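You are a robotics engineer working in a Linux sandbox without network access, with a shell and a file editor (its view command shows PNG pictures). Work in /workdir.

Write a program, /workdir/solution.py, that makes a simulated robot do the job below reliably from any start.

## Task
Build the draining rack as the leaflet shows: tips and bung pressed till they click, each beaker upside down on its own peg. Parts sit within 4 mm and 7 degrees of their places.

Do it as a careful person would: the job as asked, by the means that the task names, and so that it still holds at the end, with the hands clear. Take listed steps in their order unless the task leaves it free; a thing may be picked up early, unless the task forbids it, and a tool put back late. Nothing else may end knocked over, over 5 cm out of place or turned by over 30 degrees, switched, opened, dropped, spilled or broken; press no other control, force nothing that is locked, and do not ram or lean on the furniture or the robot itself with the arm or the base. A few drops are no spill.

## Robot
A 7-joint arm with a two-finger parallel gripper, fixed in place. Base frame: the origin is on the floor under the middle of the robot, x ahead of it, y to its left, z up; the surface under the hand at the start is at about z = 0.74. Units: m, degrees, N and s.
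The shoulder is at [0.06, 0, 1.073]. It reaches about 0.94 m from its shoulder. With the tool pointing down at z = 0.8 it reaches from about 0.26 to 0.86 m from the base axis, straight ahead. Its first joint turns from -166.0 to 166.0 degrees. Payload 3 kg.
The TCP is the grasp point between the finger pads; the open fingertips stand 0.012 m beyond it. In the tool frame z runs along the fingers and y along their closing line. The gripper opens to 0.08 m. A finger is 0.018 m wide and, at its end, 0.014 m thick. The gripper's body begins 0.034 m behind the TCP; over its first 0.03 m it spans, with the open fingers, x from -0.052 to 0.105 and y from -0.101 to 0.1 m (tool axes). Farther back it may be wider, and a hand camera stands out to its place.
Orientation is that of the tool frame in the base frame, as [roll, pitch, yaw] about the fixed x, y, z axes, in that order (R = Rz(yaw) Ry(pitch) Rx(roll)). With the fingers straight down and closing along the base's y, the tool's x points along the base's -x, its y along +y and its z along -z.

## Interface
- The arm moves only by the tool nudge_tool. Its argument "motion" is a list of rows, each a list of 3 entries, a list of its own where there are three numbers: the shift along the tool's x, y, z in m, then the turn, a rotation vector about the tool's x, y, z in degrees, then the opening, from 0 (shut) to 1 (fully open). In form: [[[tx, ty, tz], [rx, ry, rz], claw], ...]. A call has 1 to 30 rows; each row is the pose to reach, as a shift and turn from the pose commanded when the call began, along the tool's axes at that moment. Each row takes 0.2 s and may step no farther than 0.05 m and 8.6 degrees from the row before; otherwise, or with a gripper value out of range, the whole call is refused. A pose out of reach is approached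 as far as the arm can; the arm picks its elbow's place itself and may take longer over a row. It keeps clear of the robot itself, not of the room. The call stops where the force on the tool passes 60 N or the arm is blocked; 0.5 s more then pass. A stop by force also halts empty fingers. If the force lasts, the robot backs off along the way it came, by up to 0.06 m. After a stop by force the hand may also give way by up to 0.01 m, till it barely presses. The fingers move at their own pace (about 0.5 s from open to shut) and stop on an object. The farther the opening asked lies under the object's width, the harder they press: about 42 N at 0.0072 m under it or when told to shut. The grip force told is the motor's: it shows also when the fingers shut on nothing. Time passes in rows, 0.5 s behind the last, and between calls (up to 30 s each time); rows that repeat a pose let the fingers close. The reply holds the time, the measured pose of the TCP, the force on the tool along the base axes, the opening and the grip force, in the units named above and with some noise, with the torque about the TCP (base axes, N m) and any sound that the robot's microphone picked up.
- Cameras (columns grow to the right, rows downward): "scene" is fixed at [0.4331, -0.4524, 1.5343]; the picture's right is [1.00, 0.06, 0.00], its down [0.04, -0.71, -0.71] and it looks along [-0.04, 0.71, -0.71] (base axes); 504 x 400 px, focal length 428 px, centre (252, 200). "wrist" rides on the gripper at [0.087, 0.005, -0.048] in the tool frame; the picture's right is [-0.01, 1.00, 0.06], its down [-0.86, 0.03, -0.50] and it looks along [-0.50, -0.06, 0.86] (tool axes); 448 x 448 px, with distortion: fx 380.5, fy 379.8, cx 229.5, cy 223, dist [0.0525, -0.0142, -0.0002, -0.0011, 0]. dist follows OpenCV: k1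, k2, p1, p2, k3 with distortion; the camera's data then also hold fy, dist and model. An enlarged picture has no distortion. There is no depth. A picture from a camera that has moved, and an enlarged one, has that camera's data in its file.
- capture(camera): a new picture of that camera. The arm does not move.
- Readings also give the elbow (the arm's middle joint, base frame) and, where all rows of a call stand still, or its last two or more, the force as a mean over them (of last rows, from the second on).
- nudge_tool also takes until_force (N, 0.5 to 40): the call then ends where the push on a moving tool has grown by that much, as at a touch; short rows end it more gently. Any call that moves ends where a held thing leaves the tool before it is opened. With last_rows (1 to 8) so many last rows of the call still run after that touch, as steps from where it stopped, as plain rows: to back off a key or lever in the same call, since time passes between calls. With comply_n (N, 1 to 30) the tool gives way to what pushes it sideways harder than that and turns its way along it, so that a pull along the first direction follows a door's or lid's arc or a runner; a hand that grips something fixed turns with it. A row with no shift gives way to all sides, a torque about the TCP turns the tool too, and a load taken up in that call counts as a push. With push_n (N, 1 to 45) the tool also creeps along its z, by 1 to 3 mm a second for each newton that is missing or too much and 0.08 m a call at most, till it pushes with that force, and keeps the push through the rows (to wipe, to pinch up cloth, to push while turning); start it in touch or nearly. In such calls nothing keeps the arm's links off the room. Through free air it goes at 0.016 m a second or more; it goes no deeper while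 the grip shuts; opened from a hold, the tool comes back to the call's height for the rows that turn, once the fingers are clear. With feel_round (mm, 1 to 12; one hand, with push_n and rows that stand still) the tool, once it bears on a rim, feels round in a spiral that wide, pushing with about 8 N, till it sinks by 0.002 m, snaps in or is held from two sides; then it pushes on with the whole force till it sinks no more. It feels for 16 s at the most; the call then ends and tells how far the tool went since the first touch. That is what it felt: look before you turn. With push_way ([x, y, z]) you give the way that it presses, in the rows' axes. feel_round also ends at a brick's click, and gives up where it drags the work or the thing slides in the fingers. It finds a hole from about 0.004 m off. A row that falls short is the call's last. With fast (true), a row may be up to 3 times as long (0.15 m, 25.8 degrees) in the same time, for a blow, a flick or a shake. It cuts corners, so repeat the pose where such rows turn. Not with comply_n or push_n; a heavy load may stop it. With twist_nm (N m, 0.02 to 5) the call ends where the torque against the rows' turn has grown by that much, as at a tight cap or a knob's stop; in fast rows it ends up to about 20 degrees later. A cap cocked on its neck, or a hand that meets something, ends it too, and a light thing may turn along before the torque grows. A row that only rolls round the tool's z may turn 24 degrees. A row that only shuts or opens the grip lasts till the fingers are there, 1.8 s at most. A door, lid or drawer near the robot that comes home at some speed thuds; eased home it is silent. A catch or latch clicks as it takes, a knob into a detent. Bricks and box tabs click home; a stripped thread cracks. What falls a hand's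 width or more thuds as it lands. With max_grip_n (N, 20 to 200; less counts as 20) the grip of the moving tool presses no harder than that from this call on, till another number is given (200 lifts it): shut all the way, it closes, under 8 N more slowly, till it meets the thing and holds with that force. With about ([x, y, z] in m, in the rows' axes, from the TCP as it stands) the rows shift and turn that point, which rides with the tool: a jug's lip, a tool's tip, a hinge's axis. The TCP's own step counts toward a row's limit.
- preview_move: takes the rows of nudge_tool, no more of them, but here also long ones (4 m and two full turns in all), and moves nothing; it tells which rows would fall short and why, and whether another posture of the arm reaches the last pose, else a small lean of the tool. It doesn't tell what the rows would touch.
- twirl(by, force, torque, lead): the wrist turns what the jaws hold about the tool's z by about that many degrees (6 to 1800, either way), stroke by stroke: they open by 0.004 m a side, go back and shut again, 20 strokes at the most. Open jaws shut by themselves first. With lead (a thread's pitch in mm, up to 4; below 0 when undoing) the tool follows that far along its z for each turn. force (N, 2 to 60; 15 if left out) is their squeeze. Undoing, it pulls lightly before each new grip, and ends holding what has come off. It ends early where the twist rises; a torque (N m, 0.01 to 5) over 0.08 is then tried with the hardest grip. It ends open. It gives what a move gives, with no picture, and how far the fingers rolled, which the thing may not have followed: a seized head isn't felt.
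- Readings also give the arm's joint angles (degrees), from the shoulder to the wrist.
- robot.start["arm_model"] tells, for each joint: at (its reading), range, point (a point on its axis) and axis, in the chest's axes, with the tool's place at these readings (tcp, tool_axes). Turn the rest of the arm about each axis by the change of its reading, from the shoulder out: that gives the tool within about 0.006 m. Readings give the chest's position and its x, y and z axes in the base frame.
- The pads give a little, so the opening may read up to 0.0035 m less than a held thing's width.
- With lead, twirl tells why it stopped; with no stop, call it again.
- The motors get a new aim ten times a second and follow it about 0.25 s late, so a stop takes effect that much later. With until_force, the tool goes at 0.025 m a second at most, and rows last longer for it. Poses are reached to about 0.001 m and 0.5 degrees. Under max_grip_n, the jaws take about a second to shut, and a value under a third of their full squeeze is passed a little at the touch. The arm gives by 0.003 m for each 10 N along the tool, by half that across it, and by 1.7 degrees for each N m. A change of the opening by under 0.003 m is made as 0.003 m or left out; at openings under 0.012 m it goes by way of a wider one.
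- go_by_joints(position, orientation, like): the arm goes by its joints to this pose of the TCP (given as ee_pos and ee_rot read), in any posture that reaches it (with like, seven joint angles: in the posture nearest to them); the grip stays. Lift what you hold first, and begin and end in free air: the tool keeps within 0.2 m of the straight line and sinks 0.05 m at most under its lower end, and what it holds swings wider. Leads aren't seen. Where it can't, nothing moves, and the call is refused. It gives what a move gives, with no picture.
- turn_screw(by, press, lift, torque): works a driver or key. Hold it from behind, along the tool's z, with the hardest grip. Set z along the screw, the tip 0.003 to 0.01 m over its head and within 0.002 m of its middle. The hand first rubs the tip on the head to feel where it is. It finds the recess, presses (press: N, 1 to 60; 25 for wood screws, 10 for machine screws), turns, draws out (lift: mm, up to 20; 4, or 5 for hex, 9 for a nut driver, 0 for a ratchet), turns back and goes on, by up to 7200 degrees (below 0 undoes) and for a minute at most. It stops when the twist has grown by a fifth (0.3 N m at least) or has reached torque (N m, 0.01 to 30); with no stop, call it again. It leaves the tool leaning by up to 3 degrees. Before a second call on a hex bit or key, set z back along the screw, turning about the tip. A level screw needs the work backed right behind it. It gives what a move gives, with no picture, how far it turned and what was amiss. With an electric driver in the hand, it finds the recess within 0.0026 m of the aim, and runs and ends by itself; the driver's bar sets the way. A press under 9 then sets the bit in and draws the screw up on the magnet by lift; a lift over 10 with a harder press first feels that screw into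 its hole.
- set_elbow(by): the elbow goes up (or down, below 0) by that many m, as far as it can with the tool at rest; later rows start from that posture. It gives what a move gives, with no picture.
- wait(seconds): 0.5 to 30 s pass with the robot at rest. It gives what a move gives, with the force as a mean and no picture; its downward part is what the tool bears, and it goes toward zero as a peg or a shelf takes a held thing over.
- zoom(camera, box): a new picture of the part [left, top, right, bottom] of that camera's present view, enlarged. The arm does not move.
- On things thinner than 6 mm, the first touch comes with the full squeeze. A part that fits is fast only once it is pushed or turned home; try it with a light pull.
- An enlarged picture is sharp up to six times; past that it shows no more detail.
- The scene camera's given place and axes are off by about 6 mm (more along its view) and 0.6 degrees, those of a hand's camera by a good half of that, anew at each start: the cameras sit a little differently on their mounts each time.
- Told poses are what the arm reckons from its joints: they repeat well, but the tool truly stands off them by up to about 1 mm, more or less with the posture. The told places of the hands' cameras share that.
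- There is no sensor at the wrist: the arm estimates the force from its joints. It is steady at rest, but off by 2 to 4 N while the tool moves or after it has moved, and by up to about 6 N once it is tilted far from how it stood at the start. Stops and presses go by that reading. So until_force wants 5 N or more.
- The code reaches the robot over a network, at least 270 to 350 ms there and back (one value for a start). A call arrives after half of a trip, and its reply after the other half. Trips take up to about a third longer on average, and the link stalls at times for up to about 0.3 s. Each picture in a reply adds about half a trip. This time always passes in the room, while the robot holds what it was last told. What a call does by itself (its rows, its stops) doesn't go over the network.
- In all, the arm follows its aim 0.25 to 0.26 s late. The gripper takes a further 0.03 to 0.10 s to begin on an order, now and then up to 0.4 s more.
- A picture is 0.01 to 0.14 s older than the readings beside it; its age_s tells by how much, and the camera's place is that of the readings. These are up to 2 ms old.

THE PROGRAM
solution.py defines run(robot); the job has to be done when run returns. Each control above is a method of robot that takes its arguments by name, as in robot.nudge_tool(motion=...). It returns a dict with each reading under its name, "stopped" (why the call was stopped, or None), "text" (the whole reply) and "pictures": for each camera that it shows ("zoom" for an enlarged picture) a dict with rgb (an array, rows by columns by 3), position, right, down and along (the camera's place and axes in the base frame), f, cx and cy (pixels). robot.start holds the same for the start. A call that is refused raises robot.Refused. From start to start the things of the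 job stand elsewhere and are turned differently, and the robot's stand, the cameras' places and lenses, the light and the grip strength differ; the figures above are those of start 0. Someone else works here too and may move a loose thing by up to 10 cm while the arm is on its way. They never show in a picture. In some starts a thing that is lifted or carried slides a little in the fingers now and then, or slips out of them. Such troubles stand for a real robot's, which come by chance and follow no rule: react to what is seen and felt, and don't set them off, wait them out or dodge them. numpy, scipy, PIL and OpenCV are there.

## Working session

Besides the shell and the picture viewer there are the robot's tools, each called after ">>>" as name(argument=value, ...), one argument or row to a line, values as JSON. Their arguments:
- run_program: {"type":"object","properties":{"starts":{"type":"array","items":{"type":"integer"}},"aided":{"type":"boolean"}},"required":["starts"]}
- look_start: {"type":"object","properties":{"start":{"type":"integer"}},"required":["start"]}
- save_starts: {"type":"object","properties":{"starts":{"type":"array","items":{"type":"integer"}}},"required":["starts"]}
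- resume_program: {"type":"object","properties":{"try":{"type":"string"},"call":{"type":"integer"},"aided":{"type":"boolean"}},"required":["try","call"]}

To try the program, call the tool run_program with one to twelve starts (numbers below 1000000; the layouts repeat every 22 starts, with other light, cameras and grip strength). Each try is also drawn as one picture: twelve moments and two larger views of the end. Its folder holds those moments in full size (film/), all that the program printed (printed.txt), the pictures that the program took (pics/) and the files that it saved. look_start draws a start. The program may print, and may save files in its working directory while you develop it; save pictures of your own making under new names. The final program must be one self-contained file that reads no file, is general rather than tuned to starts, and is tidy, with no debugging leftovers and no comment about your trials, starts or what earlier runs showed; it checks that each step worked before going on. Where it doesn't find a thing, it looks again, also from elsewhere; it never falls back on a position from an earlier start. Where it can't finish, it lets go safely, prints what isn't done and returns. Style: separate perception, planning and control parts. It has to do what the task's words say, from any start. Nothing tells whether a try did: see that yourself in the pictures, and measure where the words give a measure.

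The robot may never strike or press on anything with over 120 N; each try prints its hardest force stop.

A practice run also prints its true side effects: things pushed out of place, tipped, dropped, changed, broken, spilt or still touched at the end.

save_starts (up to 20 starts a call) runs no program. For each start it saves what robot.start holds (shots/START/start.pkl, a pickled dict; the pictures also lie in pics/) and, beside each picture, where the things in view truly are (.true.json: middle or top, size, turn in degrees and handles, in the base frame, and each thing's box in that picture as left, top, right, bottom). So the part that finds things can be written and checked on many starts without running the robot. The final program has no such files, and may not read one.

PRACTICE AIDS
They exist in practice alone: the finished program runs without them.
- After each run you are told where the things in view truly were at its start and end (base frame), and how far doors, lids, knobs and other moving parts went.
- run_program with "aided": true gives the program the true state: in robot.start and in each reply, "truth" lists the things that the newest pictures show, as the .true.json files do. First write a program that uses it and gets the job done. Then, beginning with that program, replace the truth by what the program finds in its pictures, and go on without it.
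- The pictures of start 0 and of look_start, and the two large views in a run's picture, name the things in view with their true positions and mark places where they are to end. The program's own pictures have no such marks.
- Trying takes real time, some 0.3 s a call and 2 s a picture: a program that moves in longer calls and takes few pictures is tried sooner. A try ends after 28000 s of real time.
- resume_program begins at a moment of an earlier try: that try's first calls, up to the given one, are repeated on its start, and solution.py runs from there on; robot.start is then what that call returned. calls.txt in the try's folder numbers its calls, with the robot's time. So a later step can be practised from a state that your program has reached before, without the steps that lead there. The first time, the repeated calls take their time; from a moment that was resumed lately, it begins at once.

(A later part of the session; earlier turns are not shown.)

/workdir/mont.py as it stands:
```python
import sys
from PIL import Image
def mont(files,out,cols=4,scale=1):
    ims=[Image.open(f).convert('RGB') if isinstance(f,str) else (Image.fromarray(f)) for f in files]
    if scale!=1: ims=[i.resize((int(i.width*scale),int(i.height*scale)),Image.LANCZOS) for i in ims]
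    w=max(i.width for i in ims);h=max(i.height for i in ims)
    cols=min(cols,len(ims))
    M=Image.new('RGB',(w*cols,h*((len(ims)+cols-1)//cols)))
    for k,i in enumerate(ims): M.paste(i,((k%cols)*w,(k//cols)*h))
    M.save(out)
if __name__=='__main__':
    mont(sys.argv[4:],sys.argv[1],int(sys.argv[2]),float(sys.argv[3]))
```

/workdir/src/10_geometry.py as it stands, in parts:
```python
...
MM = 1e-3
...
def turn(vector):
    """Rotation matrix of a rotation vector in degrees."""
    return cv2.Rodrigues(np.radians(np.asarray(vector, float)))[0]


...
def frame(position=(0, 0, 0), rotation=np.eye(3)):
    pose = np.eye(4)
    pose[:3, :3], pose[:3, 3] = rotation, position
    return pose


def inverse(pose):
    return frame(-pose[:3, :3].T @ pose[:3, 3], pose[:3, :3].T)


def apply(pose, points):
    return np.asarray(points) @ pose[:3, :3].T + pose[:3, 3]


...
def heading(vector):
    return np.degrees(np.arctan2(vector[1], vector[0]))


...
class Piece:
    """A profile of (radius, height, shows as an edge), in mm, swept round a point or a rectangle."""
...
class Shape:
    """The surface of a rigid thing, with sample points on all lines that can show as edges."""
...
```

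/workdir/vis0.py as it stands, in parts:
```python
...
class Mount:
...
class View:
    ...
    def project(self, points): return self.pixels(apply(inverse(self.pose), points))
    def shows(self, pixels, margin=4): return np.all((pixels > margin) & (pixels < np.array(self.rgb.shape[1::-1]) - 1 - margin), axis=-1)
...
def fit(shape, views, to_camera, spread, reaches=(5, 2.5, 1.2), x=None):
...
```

View /workdir/pics/a.png

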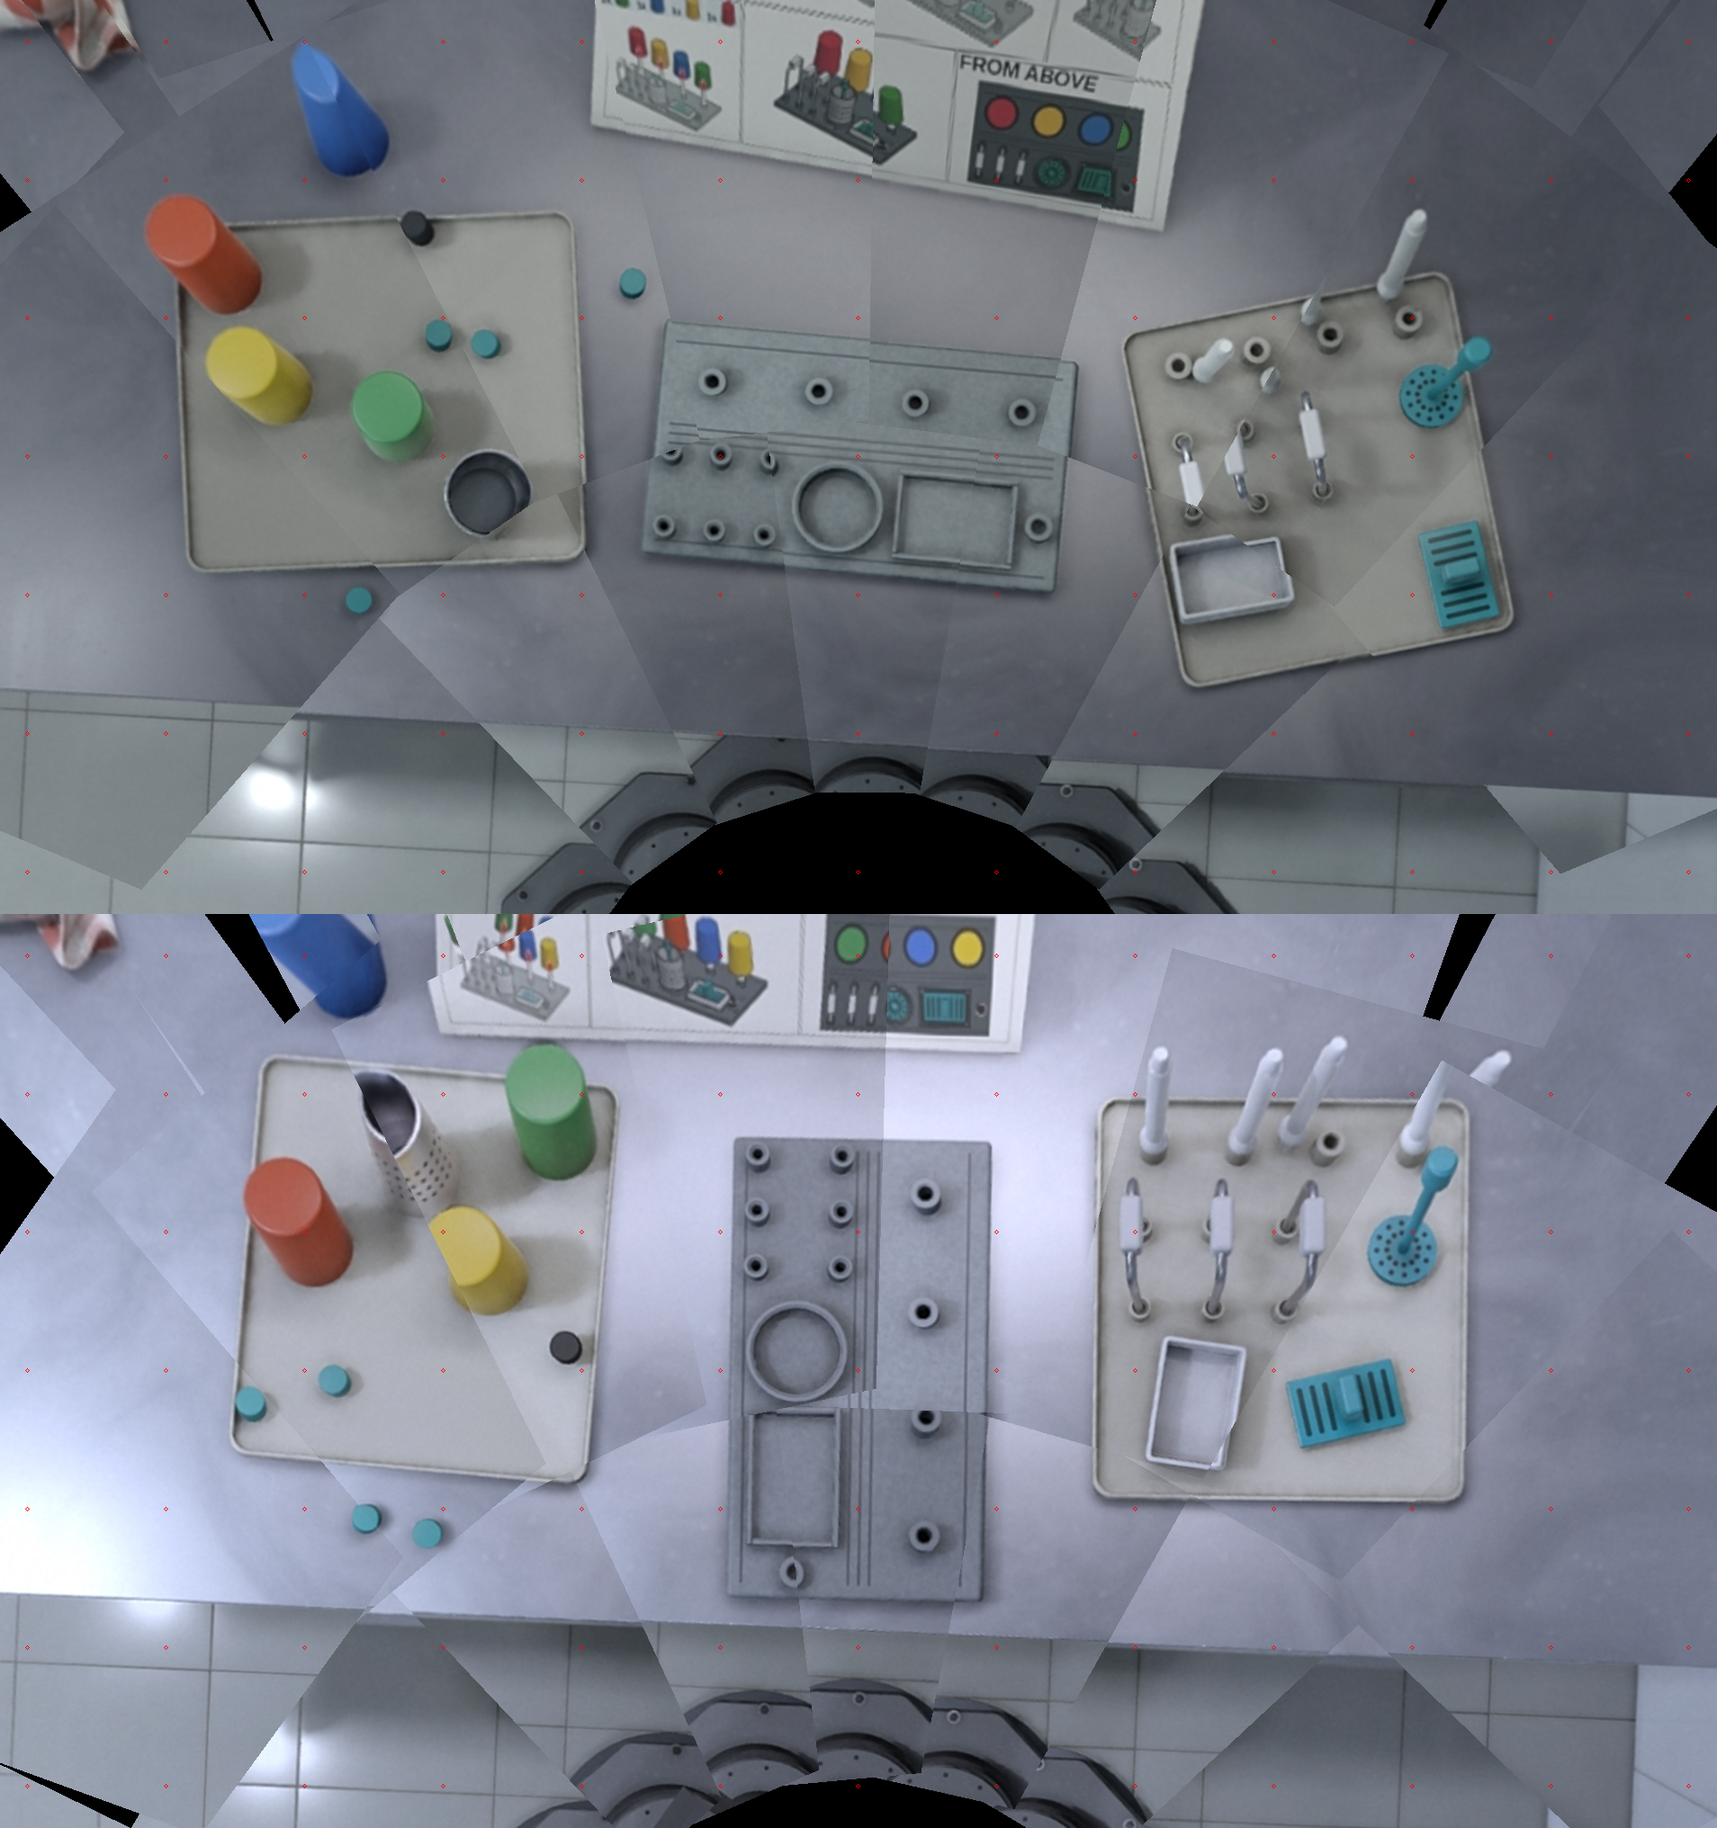

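```bash
cd /workdir; cat > leaf1.py <<'E'
from shapes0 import *
import pickle,json
from mont import mont
np.set_printoptions(precision=2,suppress=True,linewidth=160)
cal=pickle.load(open('cals.pkl','rb'));ims=[]
S=Shape([Piece([(.1,0,1),(0,0,0)],core=(210,148.5),at=(0,148.5,0),facets=1)],3)
for d,a,b in (('runs/007_start3',(592,126),(1165,229)),('runs/007_start14',(437,1035-914),(1021,1052-914))):
    m=Mount();m.fix,B=cal[d];L=pickle.load(open(d+'/log.pkl','rb'))['log'];V=[View(e['pic'],m) for e in L if e['tag'] in('sur','cal','find')]
    az=heading(B[:3,3]-[.06,0,0]);F=frame(B[:3,3],turn(Z*(az-90)))
    a,b=[apply(F,np.array([p[0]/.9*.65-620,330-p[1]/.9*.65,0])*MM) for p in (a,b)]
    po=lambda x:frame((a+b)/2+x[:3]*MM,turn(Z*(heading(b-a)+x[3]))@turn(X*(60+x[4])))@np.diag([1+x[5]/100,1+x[6]/100,1,1])
    x,q=fit(S,V,lambda x,v:inverse(v.pose)@po(x),[5,5,3,2,2,1,1],(10,6,3,2));print(x,q)
    xx,yy=np.meshgrid(np.arange(-220,220,.5),np.arange(310,-10,-.5));P=apply(po(x),np.stack([xx,yy,xx*0],-1)*MM)
    st=[]
    for v in V:
        uv=v.project(P);ok=v.shows(uv)&~((uv[...,1]>300)&(abs(uv[...,0]-224)<130));r=cv2.remap(v.rgb,uv.astype('f'),None,cv2.INTER_CUBIC).astype('f');r[~ok]=np.nan
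        if ok.any(): st.append(r)
    im=np.nan_to_num(np.nanmedian(st,0)).astype(np.uint8)
    for x in range(-200,201,20):
        for y in range(0,101,20): cv2.circle(im,(int((x+220)*2),int((310-y)*2)),1,(255,0,255))
    ims.append(im)
mont(ims,'pics/a.png',2,1)
E
python3 leaf1.py 2>/dev/null
```

```text
[ 1.8   2.21  4.95  0.03  0.03  0.12 -0.  ] 0.5612841965516304
[ 2.06  1.51  5.36 -0.33  0.2   0.07 -0.  ] 0.7091123409731512
```

View /workdir/pics/a.png

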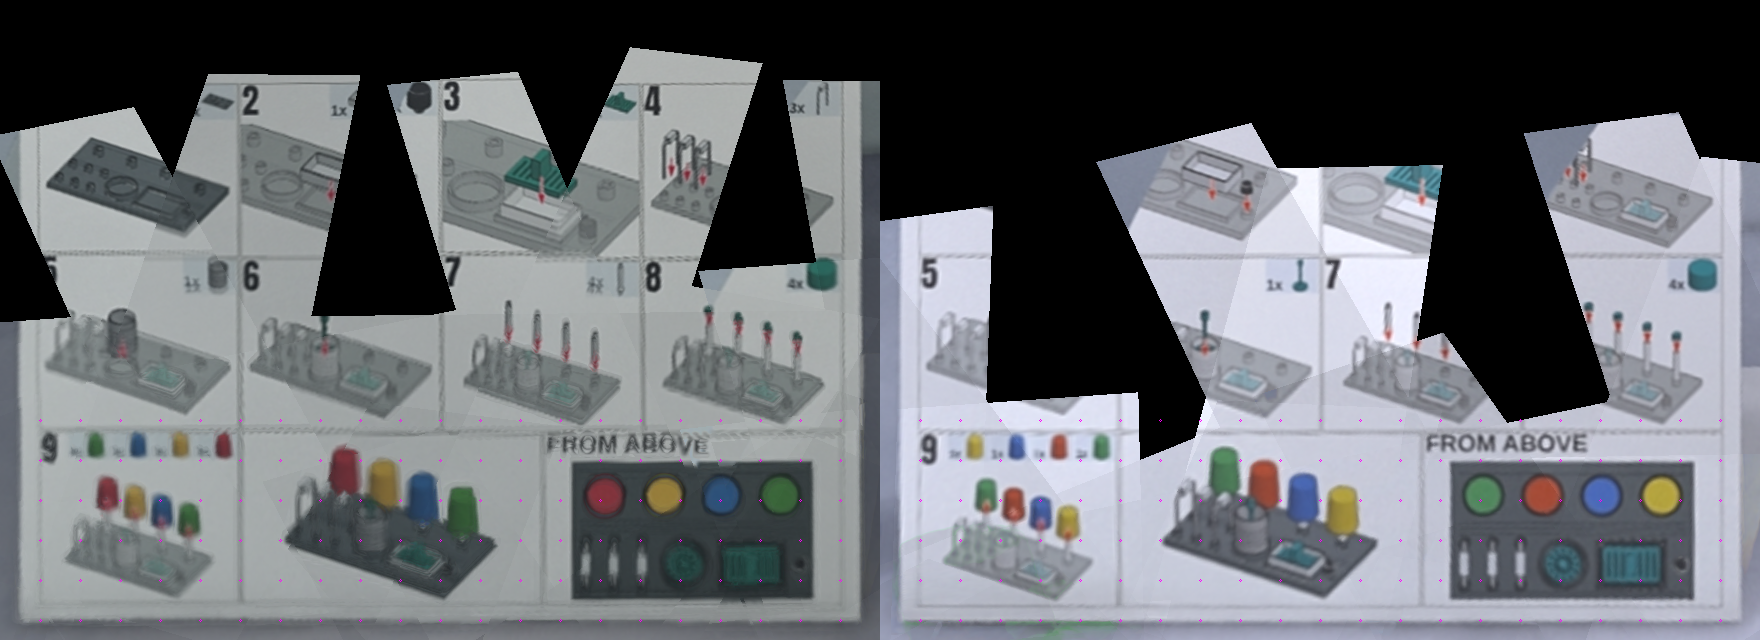

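```bash
cd /workdir; cat > col0.py <<'E'
from shapes0 import *
import pickle,collections
cal=pickle.load(open('cals.pkl','rb'));R=collections.defaultdict(list)
def ch(rgb):
    l=np.log(np.array(rgb,float)+8);return np.stack([l.mean(-1),(l[...,0]-l[...,1])*.707,((l[...,0]+l[...,1])/2-l[...,2])*.816],-1)
for d in cal:
    m=Mount();m.fix,B=cal[d];D=pickle.load(open(d+'/log.pkl','rb'));V=[View(e['pic'],m) for e in D['log'] if e['tag']=='sur']
    N=np.array([np.median(ch(v.rgb[:320:4,::4]).reshape(-1,3),0) for v in V]);n=np.median(N,0);print(d[-7:],n.round(2),N.std(0).round(2),'grain %.4f'%np.mean([v.grain for v in V]),end=' | ')
    for t in D['start']['truth']:
        p=np.array(t['centre']);p[2]=t['foot_top_z'][1]-(.02 if 'dish' in t['name'] or 'peg' in t['name'] else .008)
        if 'hoop' in t['name']: continue
        cs=[]
        for v,nn in zip(V,N):
            uv=v.project(p)
            if v.shows(uv) and uv[1]<300:
                u,w=uv.round().astype(int);c=ch(v.rgb[w-1:w+2,u-1:u+2].mean((0,1)))-[nn[0],n[1],n[2]];R[t['name']].append([c[0],np.hypot(c[1],c[2]),np.degrees(np.arctan2(c[2],c[1]))%360]);cs.append(R[t['name']][-1])
        if 'beaker' in t['name'] or 'insert' in t['name']: print(t['name'][:3],int(np.median(cs,0)[2]),end=' ')
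    print()
for k,v in R.items(): print('%-14s'%k,*[np.percentile(np.array(v)[:,i],[0,4,50,96,100]).round(2 if i<2 else 0) for i in range(3)])
E
python3 col0.py
```

```text
_start0 [ 4.95 -0.   -0.05] [0.11 0.01 0.01] grain 0.0030 | 
numpy/_core/fromnumeric.py:3860: RuntimeWarning: Mean of empty slice.
  return _methods._mean(a, axis=axis, dtype=dtype,
numpy/_core/_methods.py:144: RuntimeWarning: invalid value encountered in scalar divide
  ret = ret.dtype.type(ret / rcount)
Traceback (most recent call last):
  File "/workdir/col0.py", line 17, in <module>
    if 'beaker' in t['name'] or 'insert' in t['name']: print(t['name'][:3],int(np.median(cs,0)[2]),end=' ')
                                                                               ~~~~~~~~~~~~~~~^^^
IndexError: invalid index to scalar variable.
```

```bash
cd /workdir; sed -i "s/if 'beaker' in t\['name'\] or 'insert' in t\['name'\]:/if cs and ('beaker' in t['name'] or 'insert' in t['name']):/; s/uv\[1\]<300/(uv[1]<330 or abs(uv[0]-224)>110)/" col0.py; python3 col0.py
```

```text
_start0 [ 4.95 -0.   -0.05] [0.11 0.01 0.01] grain 0.0030 | blu 239 yel 79 red 42 gre 152 pot 211 
start13 [4.82 0.07 0.05] [0.08 0.01 0.01] grain 0.0049 | yel 79 red 42 gre 148 blu 241 pot 212 
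_start1 [ 4.95 -0.01  0.02] [0.11 0.01 0.01] grain 0.0042 | red 38 yel 79 blu 237 gre 148 pot 202 
start10 [4.93 0.01 0.01] [0.09 0.01 0.01] grain 0.0050 | red 39 blu 237 yel 79 gre 149 pot 214 
start11 [ 5.08 -0.08 -0.1 ] [0.11 0.01 0.01] grain 0.0040 | yel 79 gre 149 blu 241 red 41 pot 200 
start12 [4.72 0.   0.02] [0.11 0.   0.01] grain 0.0064 | blu 236 yel 80 red 39 gre 146 pot 216 
start14 [ 5.02 -0.03 -0.1 ] [0.13 0.01 0.01] grain 0.0034 | gre 144 red 45 blu 239 yel 80 pot 216 
_start2 [ 5.02  0.05 -0.03] [0.15 0.01 0.01] grain 0.0050 | yel 75 gre 136 blu 228 red 26 pot 211 
_start3 [ 4.85 -0.03 -0.06] [0.14 0.01 0.01] grain 0.0032 | red 47 yel 83 blu 239 gre 156 pot 212 
_start5 [ 4.8  0.  -0. ] [0.09 0.   0.02] grain 0.0058 | red 43 yel 82 gre 149 pot 205 
_start6 [ 4.89 -0.06 -0.08] [0.13 0.01 0.01] grain 0.0063 | gre 159 red 50 blu 242 yel 82 pot 220 
_start7 [ 5.04 -0.07 -0.01] [0.15 0.01 0.01] grain 0.0032 | yel 85 red 52 gre 158 blu 244 pot 207 
_start8 [ 4.99 -0.02  0.05] [0.08 0.01 0.01] grain 0.0030 | red 30 blu 233 gre 142 yel 76 pot 212 
_start9 [ 4.94 -0.08 -0.02] [0.12 0.01 0.01] grain 0.0061 | blu 231 yel 73 gre 138 red 25 pot 206 
rack base      [-0.26 -0.2  -0.07  0.03  0.05] [0.   0.   0.01 0.04 0.05] [  5.  28. 224. 312. 350.]
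cup peg        [-0.7   0.    0.2   0.43  0.48] [0.   0.   0.01 0.02 0.03] [  1.  15. 235. 345. 357.]
blue beaker    [-0.33 -0.28 -0.1   0.07  0.1 ] [0.29 0.32 0.4  0.51 0.51] [229. 231. 239. 244. 245.]
yellow beaker  [-0.46 -0.23  0.05  0.22  0.3 ] [0.   0.28 0.49 0.82 0.84] [ 71.  75.  80.  85. 236.]
red beaker     [-0.56 -0.43 -0.16  0.06  0.17] [0.03 0.32 0.52 0.7  0.72] [ 24.  25.  42.  53. 258.]
green beaker   [-0.36 -0.3  -0.12  0.07  0.14] [0.15 0.17 0.23 0.31 0.34] [132. 135. 149. 161. 162.]
chopstick pot  [-1.43 -1.34 -0.69 -0.42 -0.41] [0.01 0.02 0.06 0.11 0.12] [  9. 161. 258. 329. 356.]
pot insert     [-0.35 -0.3  -0.04  0.28  0.37] [0.   0.23 0.43 0.65 0.71] [199. 200. 211. 220. 282.]
sponge dish    [0.06 0.15 0.33 0.49 0.58] [0.   0.01 0.02 0.03 0.03] [  5.  10.  48. 356. 360.]
dish grate     [-0.85 -0.77 -0.26  0.17  0.23] [0.35 0.4  0.56 0.82 0.85] [204. 205. 210. 215. 215.]
```

```bash
cd /workdir && ls -la && ls src runs && cat src/10_geometry.py
```

```text
total 141248
drwxr-xr-x  7 agent agent      4096 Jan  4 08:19 .
drwxr-xr-x 22 root  root       4096 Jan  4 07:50 ..
-rw-r--r--  1 agent agent      1993 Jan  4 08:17 cal0.py
-rw-r--r--  1 agent agent       440 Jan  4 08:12 cal4.pkl
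-rw-r--r--  1 agent agent      4887 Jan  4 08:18 cals.pkl
-rw-r--r--  1 agent agent      1405 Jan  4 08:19 col0.py
-rw-r--r--  1 agent agent      2052 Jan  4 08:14 kin0.py
-rw-r--r--  1 agent agent      1575 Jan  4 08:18 leaf0.py
-rw-r--r--  1 agent agent      1431 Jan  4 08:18 leaf1.py
-rw-r--r--  1 agent agent      5276 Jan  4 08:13 meas2.py
-rw-r--r--  1 agent agent      2365 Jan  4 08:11 meas_base.py
-rw-r--r--  1 agent agent      2163 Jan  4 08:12 meas_parts.py
-rw-r--r--  1 agent agent       599 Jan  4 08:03 mont.py
drwxr-xr-x  2 agent agent      4096 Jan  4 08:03 pics
-rw-r--r--  1 agent agent 144519482 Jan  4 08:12 po.pkl
-rw-r--r--  1 agent agent      2606 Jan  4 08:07 probe_lib.py
drwxr-xr-x 19 agent agent      4096 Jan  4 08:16 runs
-rw-r--r--  1 agent agent      2050 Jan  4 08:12 shapes0.py
drwxr-xr-x 28 agent agent      4096 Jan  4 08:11 shots
-rw-r--r--  1 agent agent     11255 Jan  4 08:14 solution.py
drwxr-xr-x  2 agent agent      4096 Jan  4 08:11 src
drwxr-xr-x  3 agent agent      4096 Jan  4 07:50 start0
-rw-r--r--  1 agent agent      4985 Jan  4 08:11 vis0.py
runs:
002_start4
003_start4
004_start4
006_start0
006_start13
007_start1
007_start10
007_start11
007_start12
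007_start14
007_start2
007_start3
007_start5
007_start6
007_start7
007_start8
007_start9

src:
10_geometry.py
"""Builds the draining rack in the order of the leaflet.

Perception fits surface models of the parts to the edges in wrist-camera pictures. Planning picks
a grasp that is clear of everything both where a part stands and where it has to go. Control
moves the arm and seats parts by feel. The job at the end ties them together and checks each step.
"""
import itertools
from dataclasses import dataclass, field, replace

import cv2
import numpy as np
from scipy.spatial.transform import Rotation

# ======================================================================================
# Geometry
# ======================================================================================

MM = 1e-3
X, Y, Z = np.eye(3)


def turn(vector):
    """Rotation matrix of a rotation vector in degrees."""
    return cv2.Rodrigues(np.radians(np.asarray(vector, float)))[0]


def turn_vector(rotation):
    return Rotation.from_matrix(rotation).as_rotvec(degrees=True)


def frame(position=(0, 0, 0), rotation=np.eye(3)):
    pose = np.eye(4)
    pose[:3, :3], pose[:3, 3] = rotation, position
    return pose


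def inverse(pose):
    return frame(-pose[:3, :3].T @ pose[:3, 3], pose[:3, :3].T)


def apply(pose, points):
    return np.asarray(points) @ pose[:3, :3].T + pose[:3, 3]


def shifted(pose, offset):
    return frame(offset) @ pose


def turned(pose, vector, pivot=None):
    """The pose turned by a rotation vector about a pivot, by default its own origin."""
    pivot = pose[:3, 3] if pivot is None else pivot
    return frame(pivot, turn(vector)) @ frame(-pivot) @ pose


def unit(vectors):
    return vectors / np.maximum(np.linalg.norm(vectors, axis=-1, keepdims=True), 1e-12)


def heading(vector):
    return np.degrees(np.arctan2(vector[1], vector[0]))


def toward(angle):
    return np.array([np.cos(np.radians(angle)), np.sin(np.radians(angle)), 0.0])


def wrapped(angle, period=360.0):
    return (angle + period / 2) % period - period / 2


def angle_between(a, b):
    return np.degrees(np.arccos(np.clip(unit(a) @ unit(b), -1, 1)))


def gap(a, b):
    """Distance of two points as seen from above."""
    return float(np.hypot(a[0] - b[0], a[1] - b[1]))


class Piece:
    """A profile of (radius, height, shows as an edge), in mm, swept round a point or a rectangle."""

    def __init__(self, profile, core=(0, 0), at=(0, 0, 0), rotation=np.eye(3), facets=6):
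        profile = np.array(profile, float)
        angles = np.concatenate([np.linspace(q, q + 1, facets + 1) for q in range(4)]) * np.pi / 2
        corners = np.repeat([(1, 1), (-1, 1), (-1, -1), (1, -1)], facets + 1, axis=0) * core
        rims = corners + profile[:, None, :1] * np.c_[np.cos(angles), np.sin(angles)]
        rims[profile[:, 0] == 0] = 0
        grid = np.dstack([rims, np.repeat(profile[:, 1:2], len(angles), axis=1)])
        middles = (angles + np.append(angles[1:], 2 * np.pi)) / 2
        outward, upward = np.diff(profile[:, :2], axis=0).T[:, :, None]
        normals = np.dstack([upward * np.cos(middles), upward * np.sin(middles), -outward + 0 * middles])
        self.grid = (grid @ rotation.T + at) * MM
        self.normals = unit(normals) @ rotation.T
        self.sharp = profile[:, 2] > 0

    def faces(self):
        here, beside = self.grid, np.roll(self.grid, -1, axis=1)
        quads = np.stack([here[:-1], beside[:-1], beside[1:], here[1:]], axis=2).reshape(-1, 4, 3)
        real = np.linalg.norm(np.cross(quads[:, 2] - quads[:, 0], quads[:, 3] - quads[:, 1]), axis=1) > 1e-9
        return quads[real], self.normals.reshape(-1, 3)[real]

    def edges(self):
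        """Rows of start, end, the normals of both neighbouring faces, and whether the edge is sharp."""
        padded = np.concatenate([self.normals[:1], self.normals, self.normals[-1:]])
        sharp = np.broadcast_to(self.sharp[:, None], self.grid.shape[:2])
        around = np.dstack([self.grid, np.roll(self.grid, -1, axis=1), padded[:-1], padded[1:], sharp])
        along = np.dstack([self.grid[:-1], self.grid[1:], np.roll(self.normals, 1, axis=1), self.normals,
                           0 * sharp[1:]])
        return np.vstack([around.reshape(-1, 13), along.reshape(-1, 13)])


class Shape:
    """The surface of a rigid thing, with sample points on all lines that can show as edges."""

    def __init__(self, pieces, spacing=1.5):
        self.quads, self.normals = (np.concatenate(part) for part in zip(*(p.faces() for p in pieces)))
        edges = np.vstack([p.edges() for p in pieces])
        spans = edges[:, 3:6] - edges[:, :3]
        lengths = np.linalg.norm(spans, axis=1)
        marks = np.arange(spacing * MM / 2, lengths.sum(), spacing * MM)
        index = np.searchsorted(np.cumsum(lengths), marks)
        share = (np.cumsum(lengths)[index] - marks) / lengths[index]
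        self.points = edges[index, 3:6] - share[:, None] * spans[index]
        self.tangents = unit(spans[index])
        self.sides = edges[index, 6:12].reshape(-1, 2, 3)
        self.sharp = edges[index, 12] > 0
        self.low, self.high = self.quads.min(axis=(0, 1)), self.quads.max(axis=(0, 1))

    def hides(self, eye, points):
        """Which of the points this surface hides from the eye, all in the shape's own frame."""
        corners, rays = self.quads - eye, points - eye
        heights = np.einsum("ij,ij->i", corners[:, 0], self.normals)
        front = heights < 0
        fences = unit(np.cross(np.roll(corners[front], -1, axis=1), corners[front]))
        inside = np.ones((len(points), front.sum()), bool)
        for side in range(4):
            inside &= rays @ fences[:, side].T >= -1e-9
        ray, quad = np.nonzero(inside)
        behind = np.einsum("ij,ij->i", rays[ray], self.normals[front][quad]) - heights[front][quad]
        hidden = np.zeros(len(points), bool)
        hidden[ray[behind < -0.15 * MM]] = True
        return hidden

    def outline(self, eye):
        """Points and tangents of the edges seen from the eye."""
        facing = np.einsum("ij,ikj->ik", eye - self.points, self.sides) > 0
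        index = np.flatnonzero((facing[:, 0] != facing[:, 1]) | (self.sharp & facing[:, 0]))
        index = index[~self.hides(eye, self.points[index])]
        return self.points[index], self.tangents[index]

    def surface(self, count):
        """Points spread evenly over the surface, with their normals."""
        random = np.random.default_rng(0)
        triangles = np.concatenate([self.quads[:, [0, 1, 2]], self.quads[:, [0, 2, 3]]])
        areas = np.linalg.norm(np.cross(*(triangles[:, k] - triangles[:, 0] for k in (1, 2))), axis=1)
        index = np.searchsorted(np.cumsum(areas), (np.arange(count) + 0.5) / count * areas.sum())
        points = np.einsum("ij,ijk->ik", random.dirichlet(np.ones(3), count), triangles[index])
        return points, np.tile(self.normals, (2, 1))[index]
```

```bash
cd /workdir && cat vis0.py && cat shapes0.py && cat cal0.py
```

```text
exec(open('/workdir/src/10_geometry.py').read())
class Mount:
    def __init__(s): s.fix=np.eye(4)
class View:
    def __init__(self, picture, mount):
        rgb = np.asarray(picture["rgb"])
        self.f, self.centre = picture["f"], np.array([picture["cx"], picture["cy"]]) - 0.5
        if "dist" in picture:
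            lens = np.array([[self.f, 0, self.centre[0]], [0, picture["fy"], self.centre[1]], [0, 0, 1]])
            ideal = lens.copy(); ideal[1, 1] = self.f
            maps = cv2.initUndistortRectifyMap(lens, np.array(picture["dist"], float), None, ideal, rgb.shape[1::-1], cv2.CV_32FC1)
            rgb = cv2.remap(rgb, *maps, cv2.INTER_CUBIC, borderMode=cv2.BORDER_REPLICATE)
        self.rgb, self.mount = rgb, mount
        axes = np.array([picture["right"], picture["down"], picture["along"]]).T
        self.told = frame(picture["position"], Rotation.from_matrix(axes).as_matrix())
        logs = np.log(rgb.astype(np.float32) + 40)
        light = cv2.GaussianBlur(logs.mean(axis=2), (0, 0), 0.9)
        r, g, b = cv2.split(cv2.GaussianBlur(logs, (0, 0), 1.2))
        layers = cv2.merge([light, 1.5 * (r - g), 1.5 * (b - (r + g) / 2)])
        self.slopes = [cv2.Scharr(layers, cv2.CV_32F, *order, scale=1 / 32) for order in ((1, 0), (0, 1))]
        self.grain = max(float(np.median(np.linalg.norm(self.slopes[0], axis=2))), 0.002)
    @property
    def pose(self): return self.told @ self.mount.fix
    def pixels(self, local): return self.centre + self.f * local[..., :2] / np.maximum(local[..., 2:], 1e-3)
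    def project(self, points): return self.pixels(apply(inverse(self.pose), points))
    def shows(self, pixels, margin=4): return np.all((pixels > margin) & (pixels < np.array(self.rgb.shape[1::-1]) - 1 - margin), axis=-1)
    def edge_peaks(self, pixels, normals, reach):
        offsets = np.arange(-np.ceil(reach) - 1, np.ceil(reach) + 1.1, 1.0)
        spots = (pixels[:, None] + offsets[:, None] * normals[:, None]).astype(np.float32)
        gx, gy = (cv2.remap(s, spots, None, cv2.INTER_LINEAR) for s in self.slopes)
        nx, ny = normals.T[:, :, None, None]
        across = ((gx * nx + gy * ny) ** 2).sum(axis=2)
        total = (gx ** 2 + gy ** 2).sum(axis=2) + 1e-12
        strength = np.sqrt(across)
        before, here, after = strength[:, :-2], strength[:, 1:-1], strength[:, 2:]
        peak = (here > before) & (here >= after)
        places = offsets[1:-1] + np.where(peak, 0.5 * (before - after) / np.minimum(before - 2 * here + after, -1e-9), 0)
        clear = here ** 3 / (here ** 3 + (2.5 * self.grain) ** 3) * (across / total)[:, 1:-1] ** 3
        return places, peak * clear, here
def outline(shape, view, to_camera):
    points, tangents = shape.outline(np.linalg.inv(to_camera)[:3, 3])
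    local = apply(to_camera, points)
    pixels = view.pixels(local)
    ways = unit(view.pixels(apply(to_camera, points + 1e-4 * tangents)) - pixels)
    keep = view.shows(pixels)
    return points[keep], pixels[keep], (ways[:, ::-1] * (1, -1))[keep], view.f * MM / local[keep, 2]
def fit(shape, views, to_camera, spread, reaches=(5, 2.5, 1.2), x=None):
    spread = np.array(spread, float); x = np.zeros(len(spread)) if x is None else x.copy()
    for reach in reaches:
        tracks = []
        for view in views:
            points, pixels, normals, scale = outline(shape, view, to_camera(x, view))
            if len(points) < 5: continue
            steps = np.diag(spread * 1e-3)
            slopes = np.stack([((view.pixels(apply(to_camera(x + s, view), points)) - pixels) * normals).sum(axis=1) * 1e3 for s in steps], axis=1)
            tracks.append((slopes, scale, *view.edge_peaks(pixels, normals, max(reach * scale.max(), 3))))
        move = np.zeros(len(x))
        for blur in reach * np.array([0.5, 0.5, 0.4, 0.3, 0.25, 0.2]):
            lhs, rhs, found = np.eye(len(x)), -x / spread, []
            for slopes, scale, places, clear, strength in tracks:
                width = np.maximum(blur * scale, 0.8)
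                near = clear * np.exp(-0.5 * ((places - (slopes @ move)[:, None]) / width[:, None]) ** 2)
                pull = near * np.sqrt(strength)
                aims = (pull * places).sum(axis=1) / (pull.sum(axis=1) + 1e-12)
                best = near.max(axis=1)
                weights = best / (best + 0.3) / (2 * width) ** 2
                lhs += slopes.T @ (weights[:, None] * slopes); rhs = rhs + slopes.T @ (weights * aims)
                found.append(best)
            move = np.linalg.solve(lhs, rhs)
        x = x + move * spread
    return x, (np.concatenate(found).mean() if found else 0.0)
def sc(s): return np.diag([s, s, s, 1.0])
def draw(view, items, k=2):
    im = cv2.resize(view.rgb, None, fx=k, fy=k, interpolation=cv2.INTER_CUBIC)
    for shape, pose in items:
        _, px, _, _ = outline(shape, view, inverse(view.pose) @ pose)
        for u, v in (px + 0.5) * k - 0.5: cv2.circle(im, (int(round(u)), int(round(v))), 1 if k>1 else 0, (255, 0, 0), -1)
    return im
from vis0 import *
def socket(at, outer, top, bore, chamfer, foot=16, **kw):
    return Piece([(outer,foot,0),(outer,top,1),(bore+chamfer,top,0),(bore,top-chamfer,1),(bore,foot,0)],at=(*at,0),**kw)
def base_pieces():
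    P=[Piece([(3,0,0),(3,13,0),(2.1,15.1,0),(0.1,16,0),(0,16,0)],core=(157,87),facets=2)]
    P+=[socket((x,46),9.8,32,4.8,1.5) for x in (-117,-39,39,117)]
    P+=[socket((x,y),7.8,30,3.6,2) for x in (-142,-105,-68) for y in (-16,-72)]
    P+=[socket((-12,-44),33.2,30,29,2.2,facets=10),socket((78,-44),4.1,24,.1,2,core=(43,29),facets=1),socket((143,-44),10.3,25,5.3,1.5)]
    P+=[Piece([(0.95,16.3,1),(0,16.3,0)],core=(149.5,0),at=(0,y,0),facets=1) for y in (-80.1,-4.5,2.7,9.9,74.7)]
    return P
PR=dict(
 dish=[dict(profile=[(0,0,0),(2,0,0),(3,1,0),(3,24,1),(0.5,24,1),(0.5,3,0),(0,3,0)],core=(39,25),facets=2)],
 grate=[dict(profile=[(0,0,0),(1,0,0),(1,6,1),(0,6,0)],core=(36.5,22.5),facets=1),dict(profile=[(2,6,0),(2,34,0),(1.4,35.4,0),(.1,36,0),(0,36,0)],core=(4,11),facets=2)]+[dict(profile=[(2,6.3,1),(0,6.3,0)],core=(0,15),at=(x,0,0),facets=2) for x in (-28,-19,-10,10,19,28)],
 hoop=[dict(profile=[(0,80,0),(.1,80,0),(2,82,0),(2,90,0),(1.4,91.4,0),(.1,92,0),(0,92,0)],core=(4,13),facets=2)]+[dict(profile=[(3.2,0,0),(3.2,78,0)],at=(0,y,0)) for y in (-28,28)]+[dict(profile=[(3.2,-21,0),(3.2,21,0)],at=(0,0,86),rotation=turn(X*90))],
 insert=[dict(profile=[(0,0,0),(23.8,0,0),(23.8,5,1),(4,5,0),(4,87,0),(8,87,0),(8,101,0),(6,103,0),(0,103,0)],facets=8)],
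 peg=[dict(profile=[(0,0,0),(4.4,0,0),(4.4,15,0),(9.5,15,0),(9.5,18,0),(7,21,0),(7,89,1),(4.5,89,0),(4.5,97.5,0),(3.5,99,1),(0,99,0)])],
 pot=[dict(profile=[(0,0,0),(26,0,0),(28,2,0),(28,80,1),(25.5,80,1),(25.5,3,0),(0,3,0)],facets=10)],
 beaker=[dict(profile=[(28,0,1),(23.2,66.5,0),(22.6,67.6,1),(21.5,68,0),(0,68,0)],facets=10)],
 tip=[dict(profile=[(0,0,0),(10,0,0),(10,15,0),(9.7,15.7,1),(9,16,0),(0,16,0)])],
 bung=[dict(profile=[(0,0,0),(5,0,0),(5,8,0),(11,8,0),(11,24,0),(9.5,26,1),(0,26,0)])])
def mk(n,sp=1.5): return Shape([Piece(**p) for p in PR[n]],sp)
from shapes0 import *
import pickle,glob,time
from mont import mont
from PIL import Image
np.set_printoptions(precision=2,suppress=True,linewidth=160)
def base_pieces():
    P=[Piece([(3,0,0),(3,13,0),(2.1,15.1,0),(0.1,16,0),(0,16,0)],core=(157,87),facets=2)]
    P+=[socket((x,46),9.83,31.8,4.86,0.8) for x in (-117,-39,39,117)]
    P+=[socket((x,y),7.86,29.9,3.54,1.7) for x in (-142,-105,-68) for y in (-16,-72)]
    P+=[socket((-12,-44),33.3,29.9,28.75,1.8,facets=10),socket((78,-44),4.1,24,.1,1.5,core=(42.7,28.7),facets=1),socket((143,-44),10.35,24.7,5.33,0.8)]
    P+=[Piece([(0.94,16.35,1),(0,16.35,0)],core=(149.5,0),at=(0,y,0),facets=1) for y in (-80.15,-4.5,2.7,9.9,74.8)]
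    return P
S=Shape(base_pieces(),2.5);out={}
for d in sorted(glob.glob('runs/00[67]*')):
    D=pickle.load(open(d+'/log.pkl','rb'));L=D['log'];m=Mount()
    t=[t for t in D['start']['truth'] if t['name']=='rack base'][0]
    V=[View(e['pic'],m) for e in L if e['tag']=='cal'];VZ=[View(e['pic'],m) for e in L if e['tag']=='calz']
    B0=frame(np.r_[t['centre'][:2],t['foot_top_z'][0]],turn(Z*t['yaw']));s0=t['size'][0]/.32
    pose=lambda x:B0@frame(x[:3]*MM,turn(Z*x[3]))@sc(s0+x[4]/100)
    fix=lambda x:frame(x[5:8]*MM,turn(x[8:11]))
    tc=lambda x,v:inverse(v.told@fix(x))@pose(x)
    sp=[5,5,5,1,3,4,4,4,.4,.4,.4]
    x,q=fit(S,V,tc,sp,(14,8,5,3,1.5));x1,q1=fit(S,VZ,tc,sp,(2,1.2),x);x2,q2=fit(S,V+VZ,tc,sp,(2,1.2),x)
    print(d[-7:],x2,'%.2f'%q2,'full',x[[2,4,7]],'zoom',x1[[2,4,7]])
    m.fix=fix(x2);out[d]=(m.fix,pose(x2))
pickle.dump(out,open('cals.pkl','wb'))
ims=[]
for d,(fx,B) in out.items():
    e=[e for e in pickle.load(open(d+'/log.pkl','rb'))['log'] if e['tag']=='fing'][0];m=Mount();m.fix=fx;v=View(e['pic'],m)
    yy,zz=np.meshgrid(np.arange(-20,20,.1),np.arange(18,-10,-.1))
    uv=v.project(apply(e['tool'],np.stack([yy*0+9,yy,zz],-1)*MM)).astype('f');im=cv2.remap(v.rgb,uv,None,cv2.INTER_CUBIC)
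    im[:,200]=(255,0,0);im[60,:]=(255,0,0);ims.append(im)
mont(ims,'pics/a.png',5,0.8)
```

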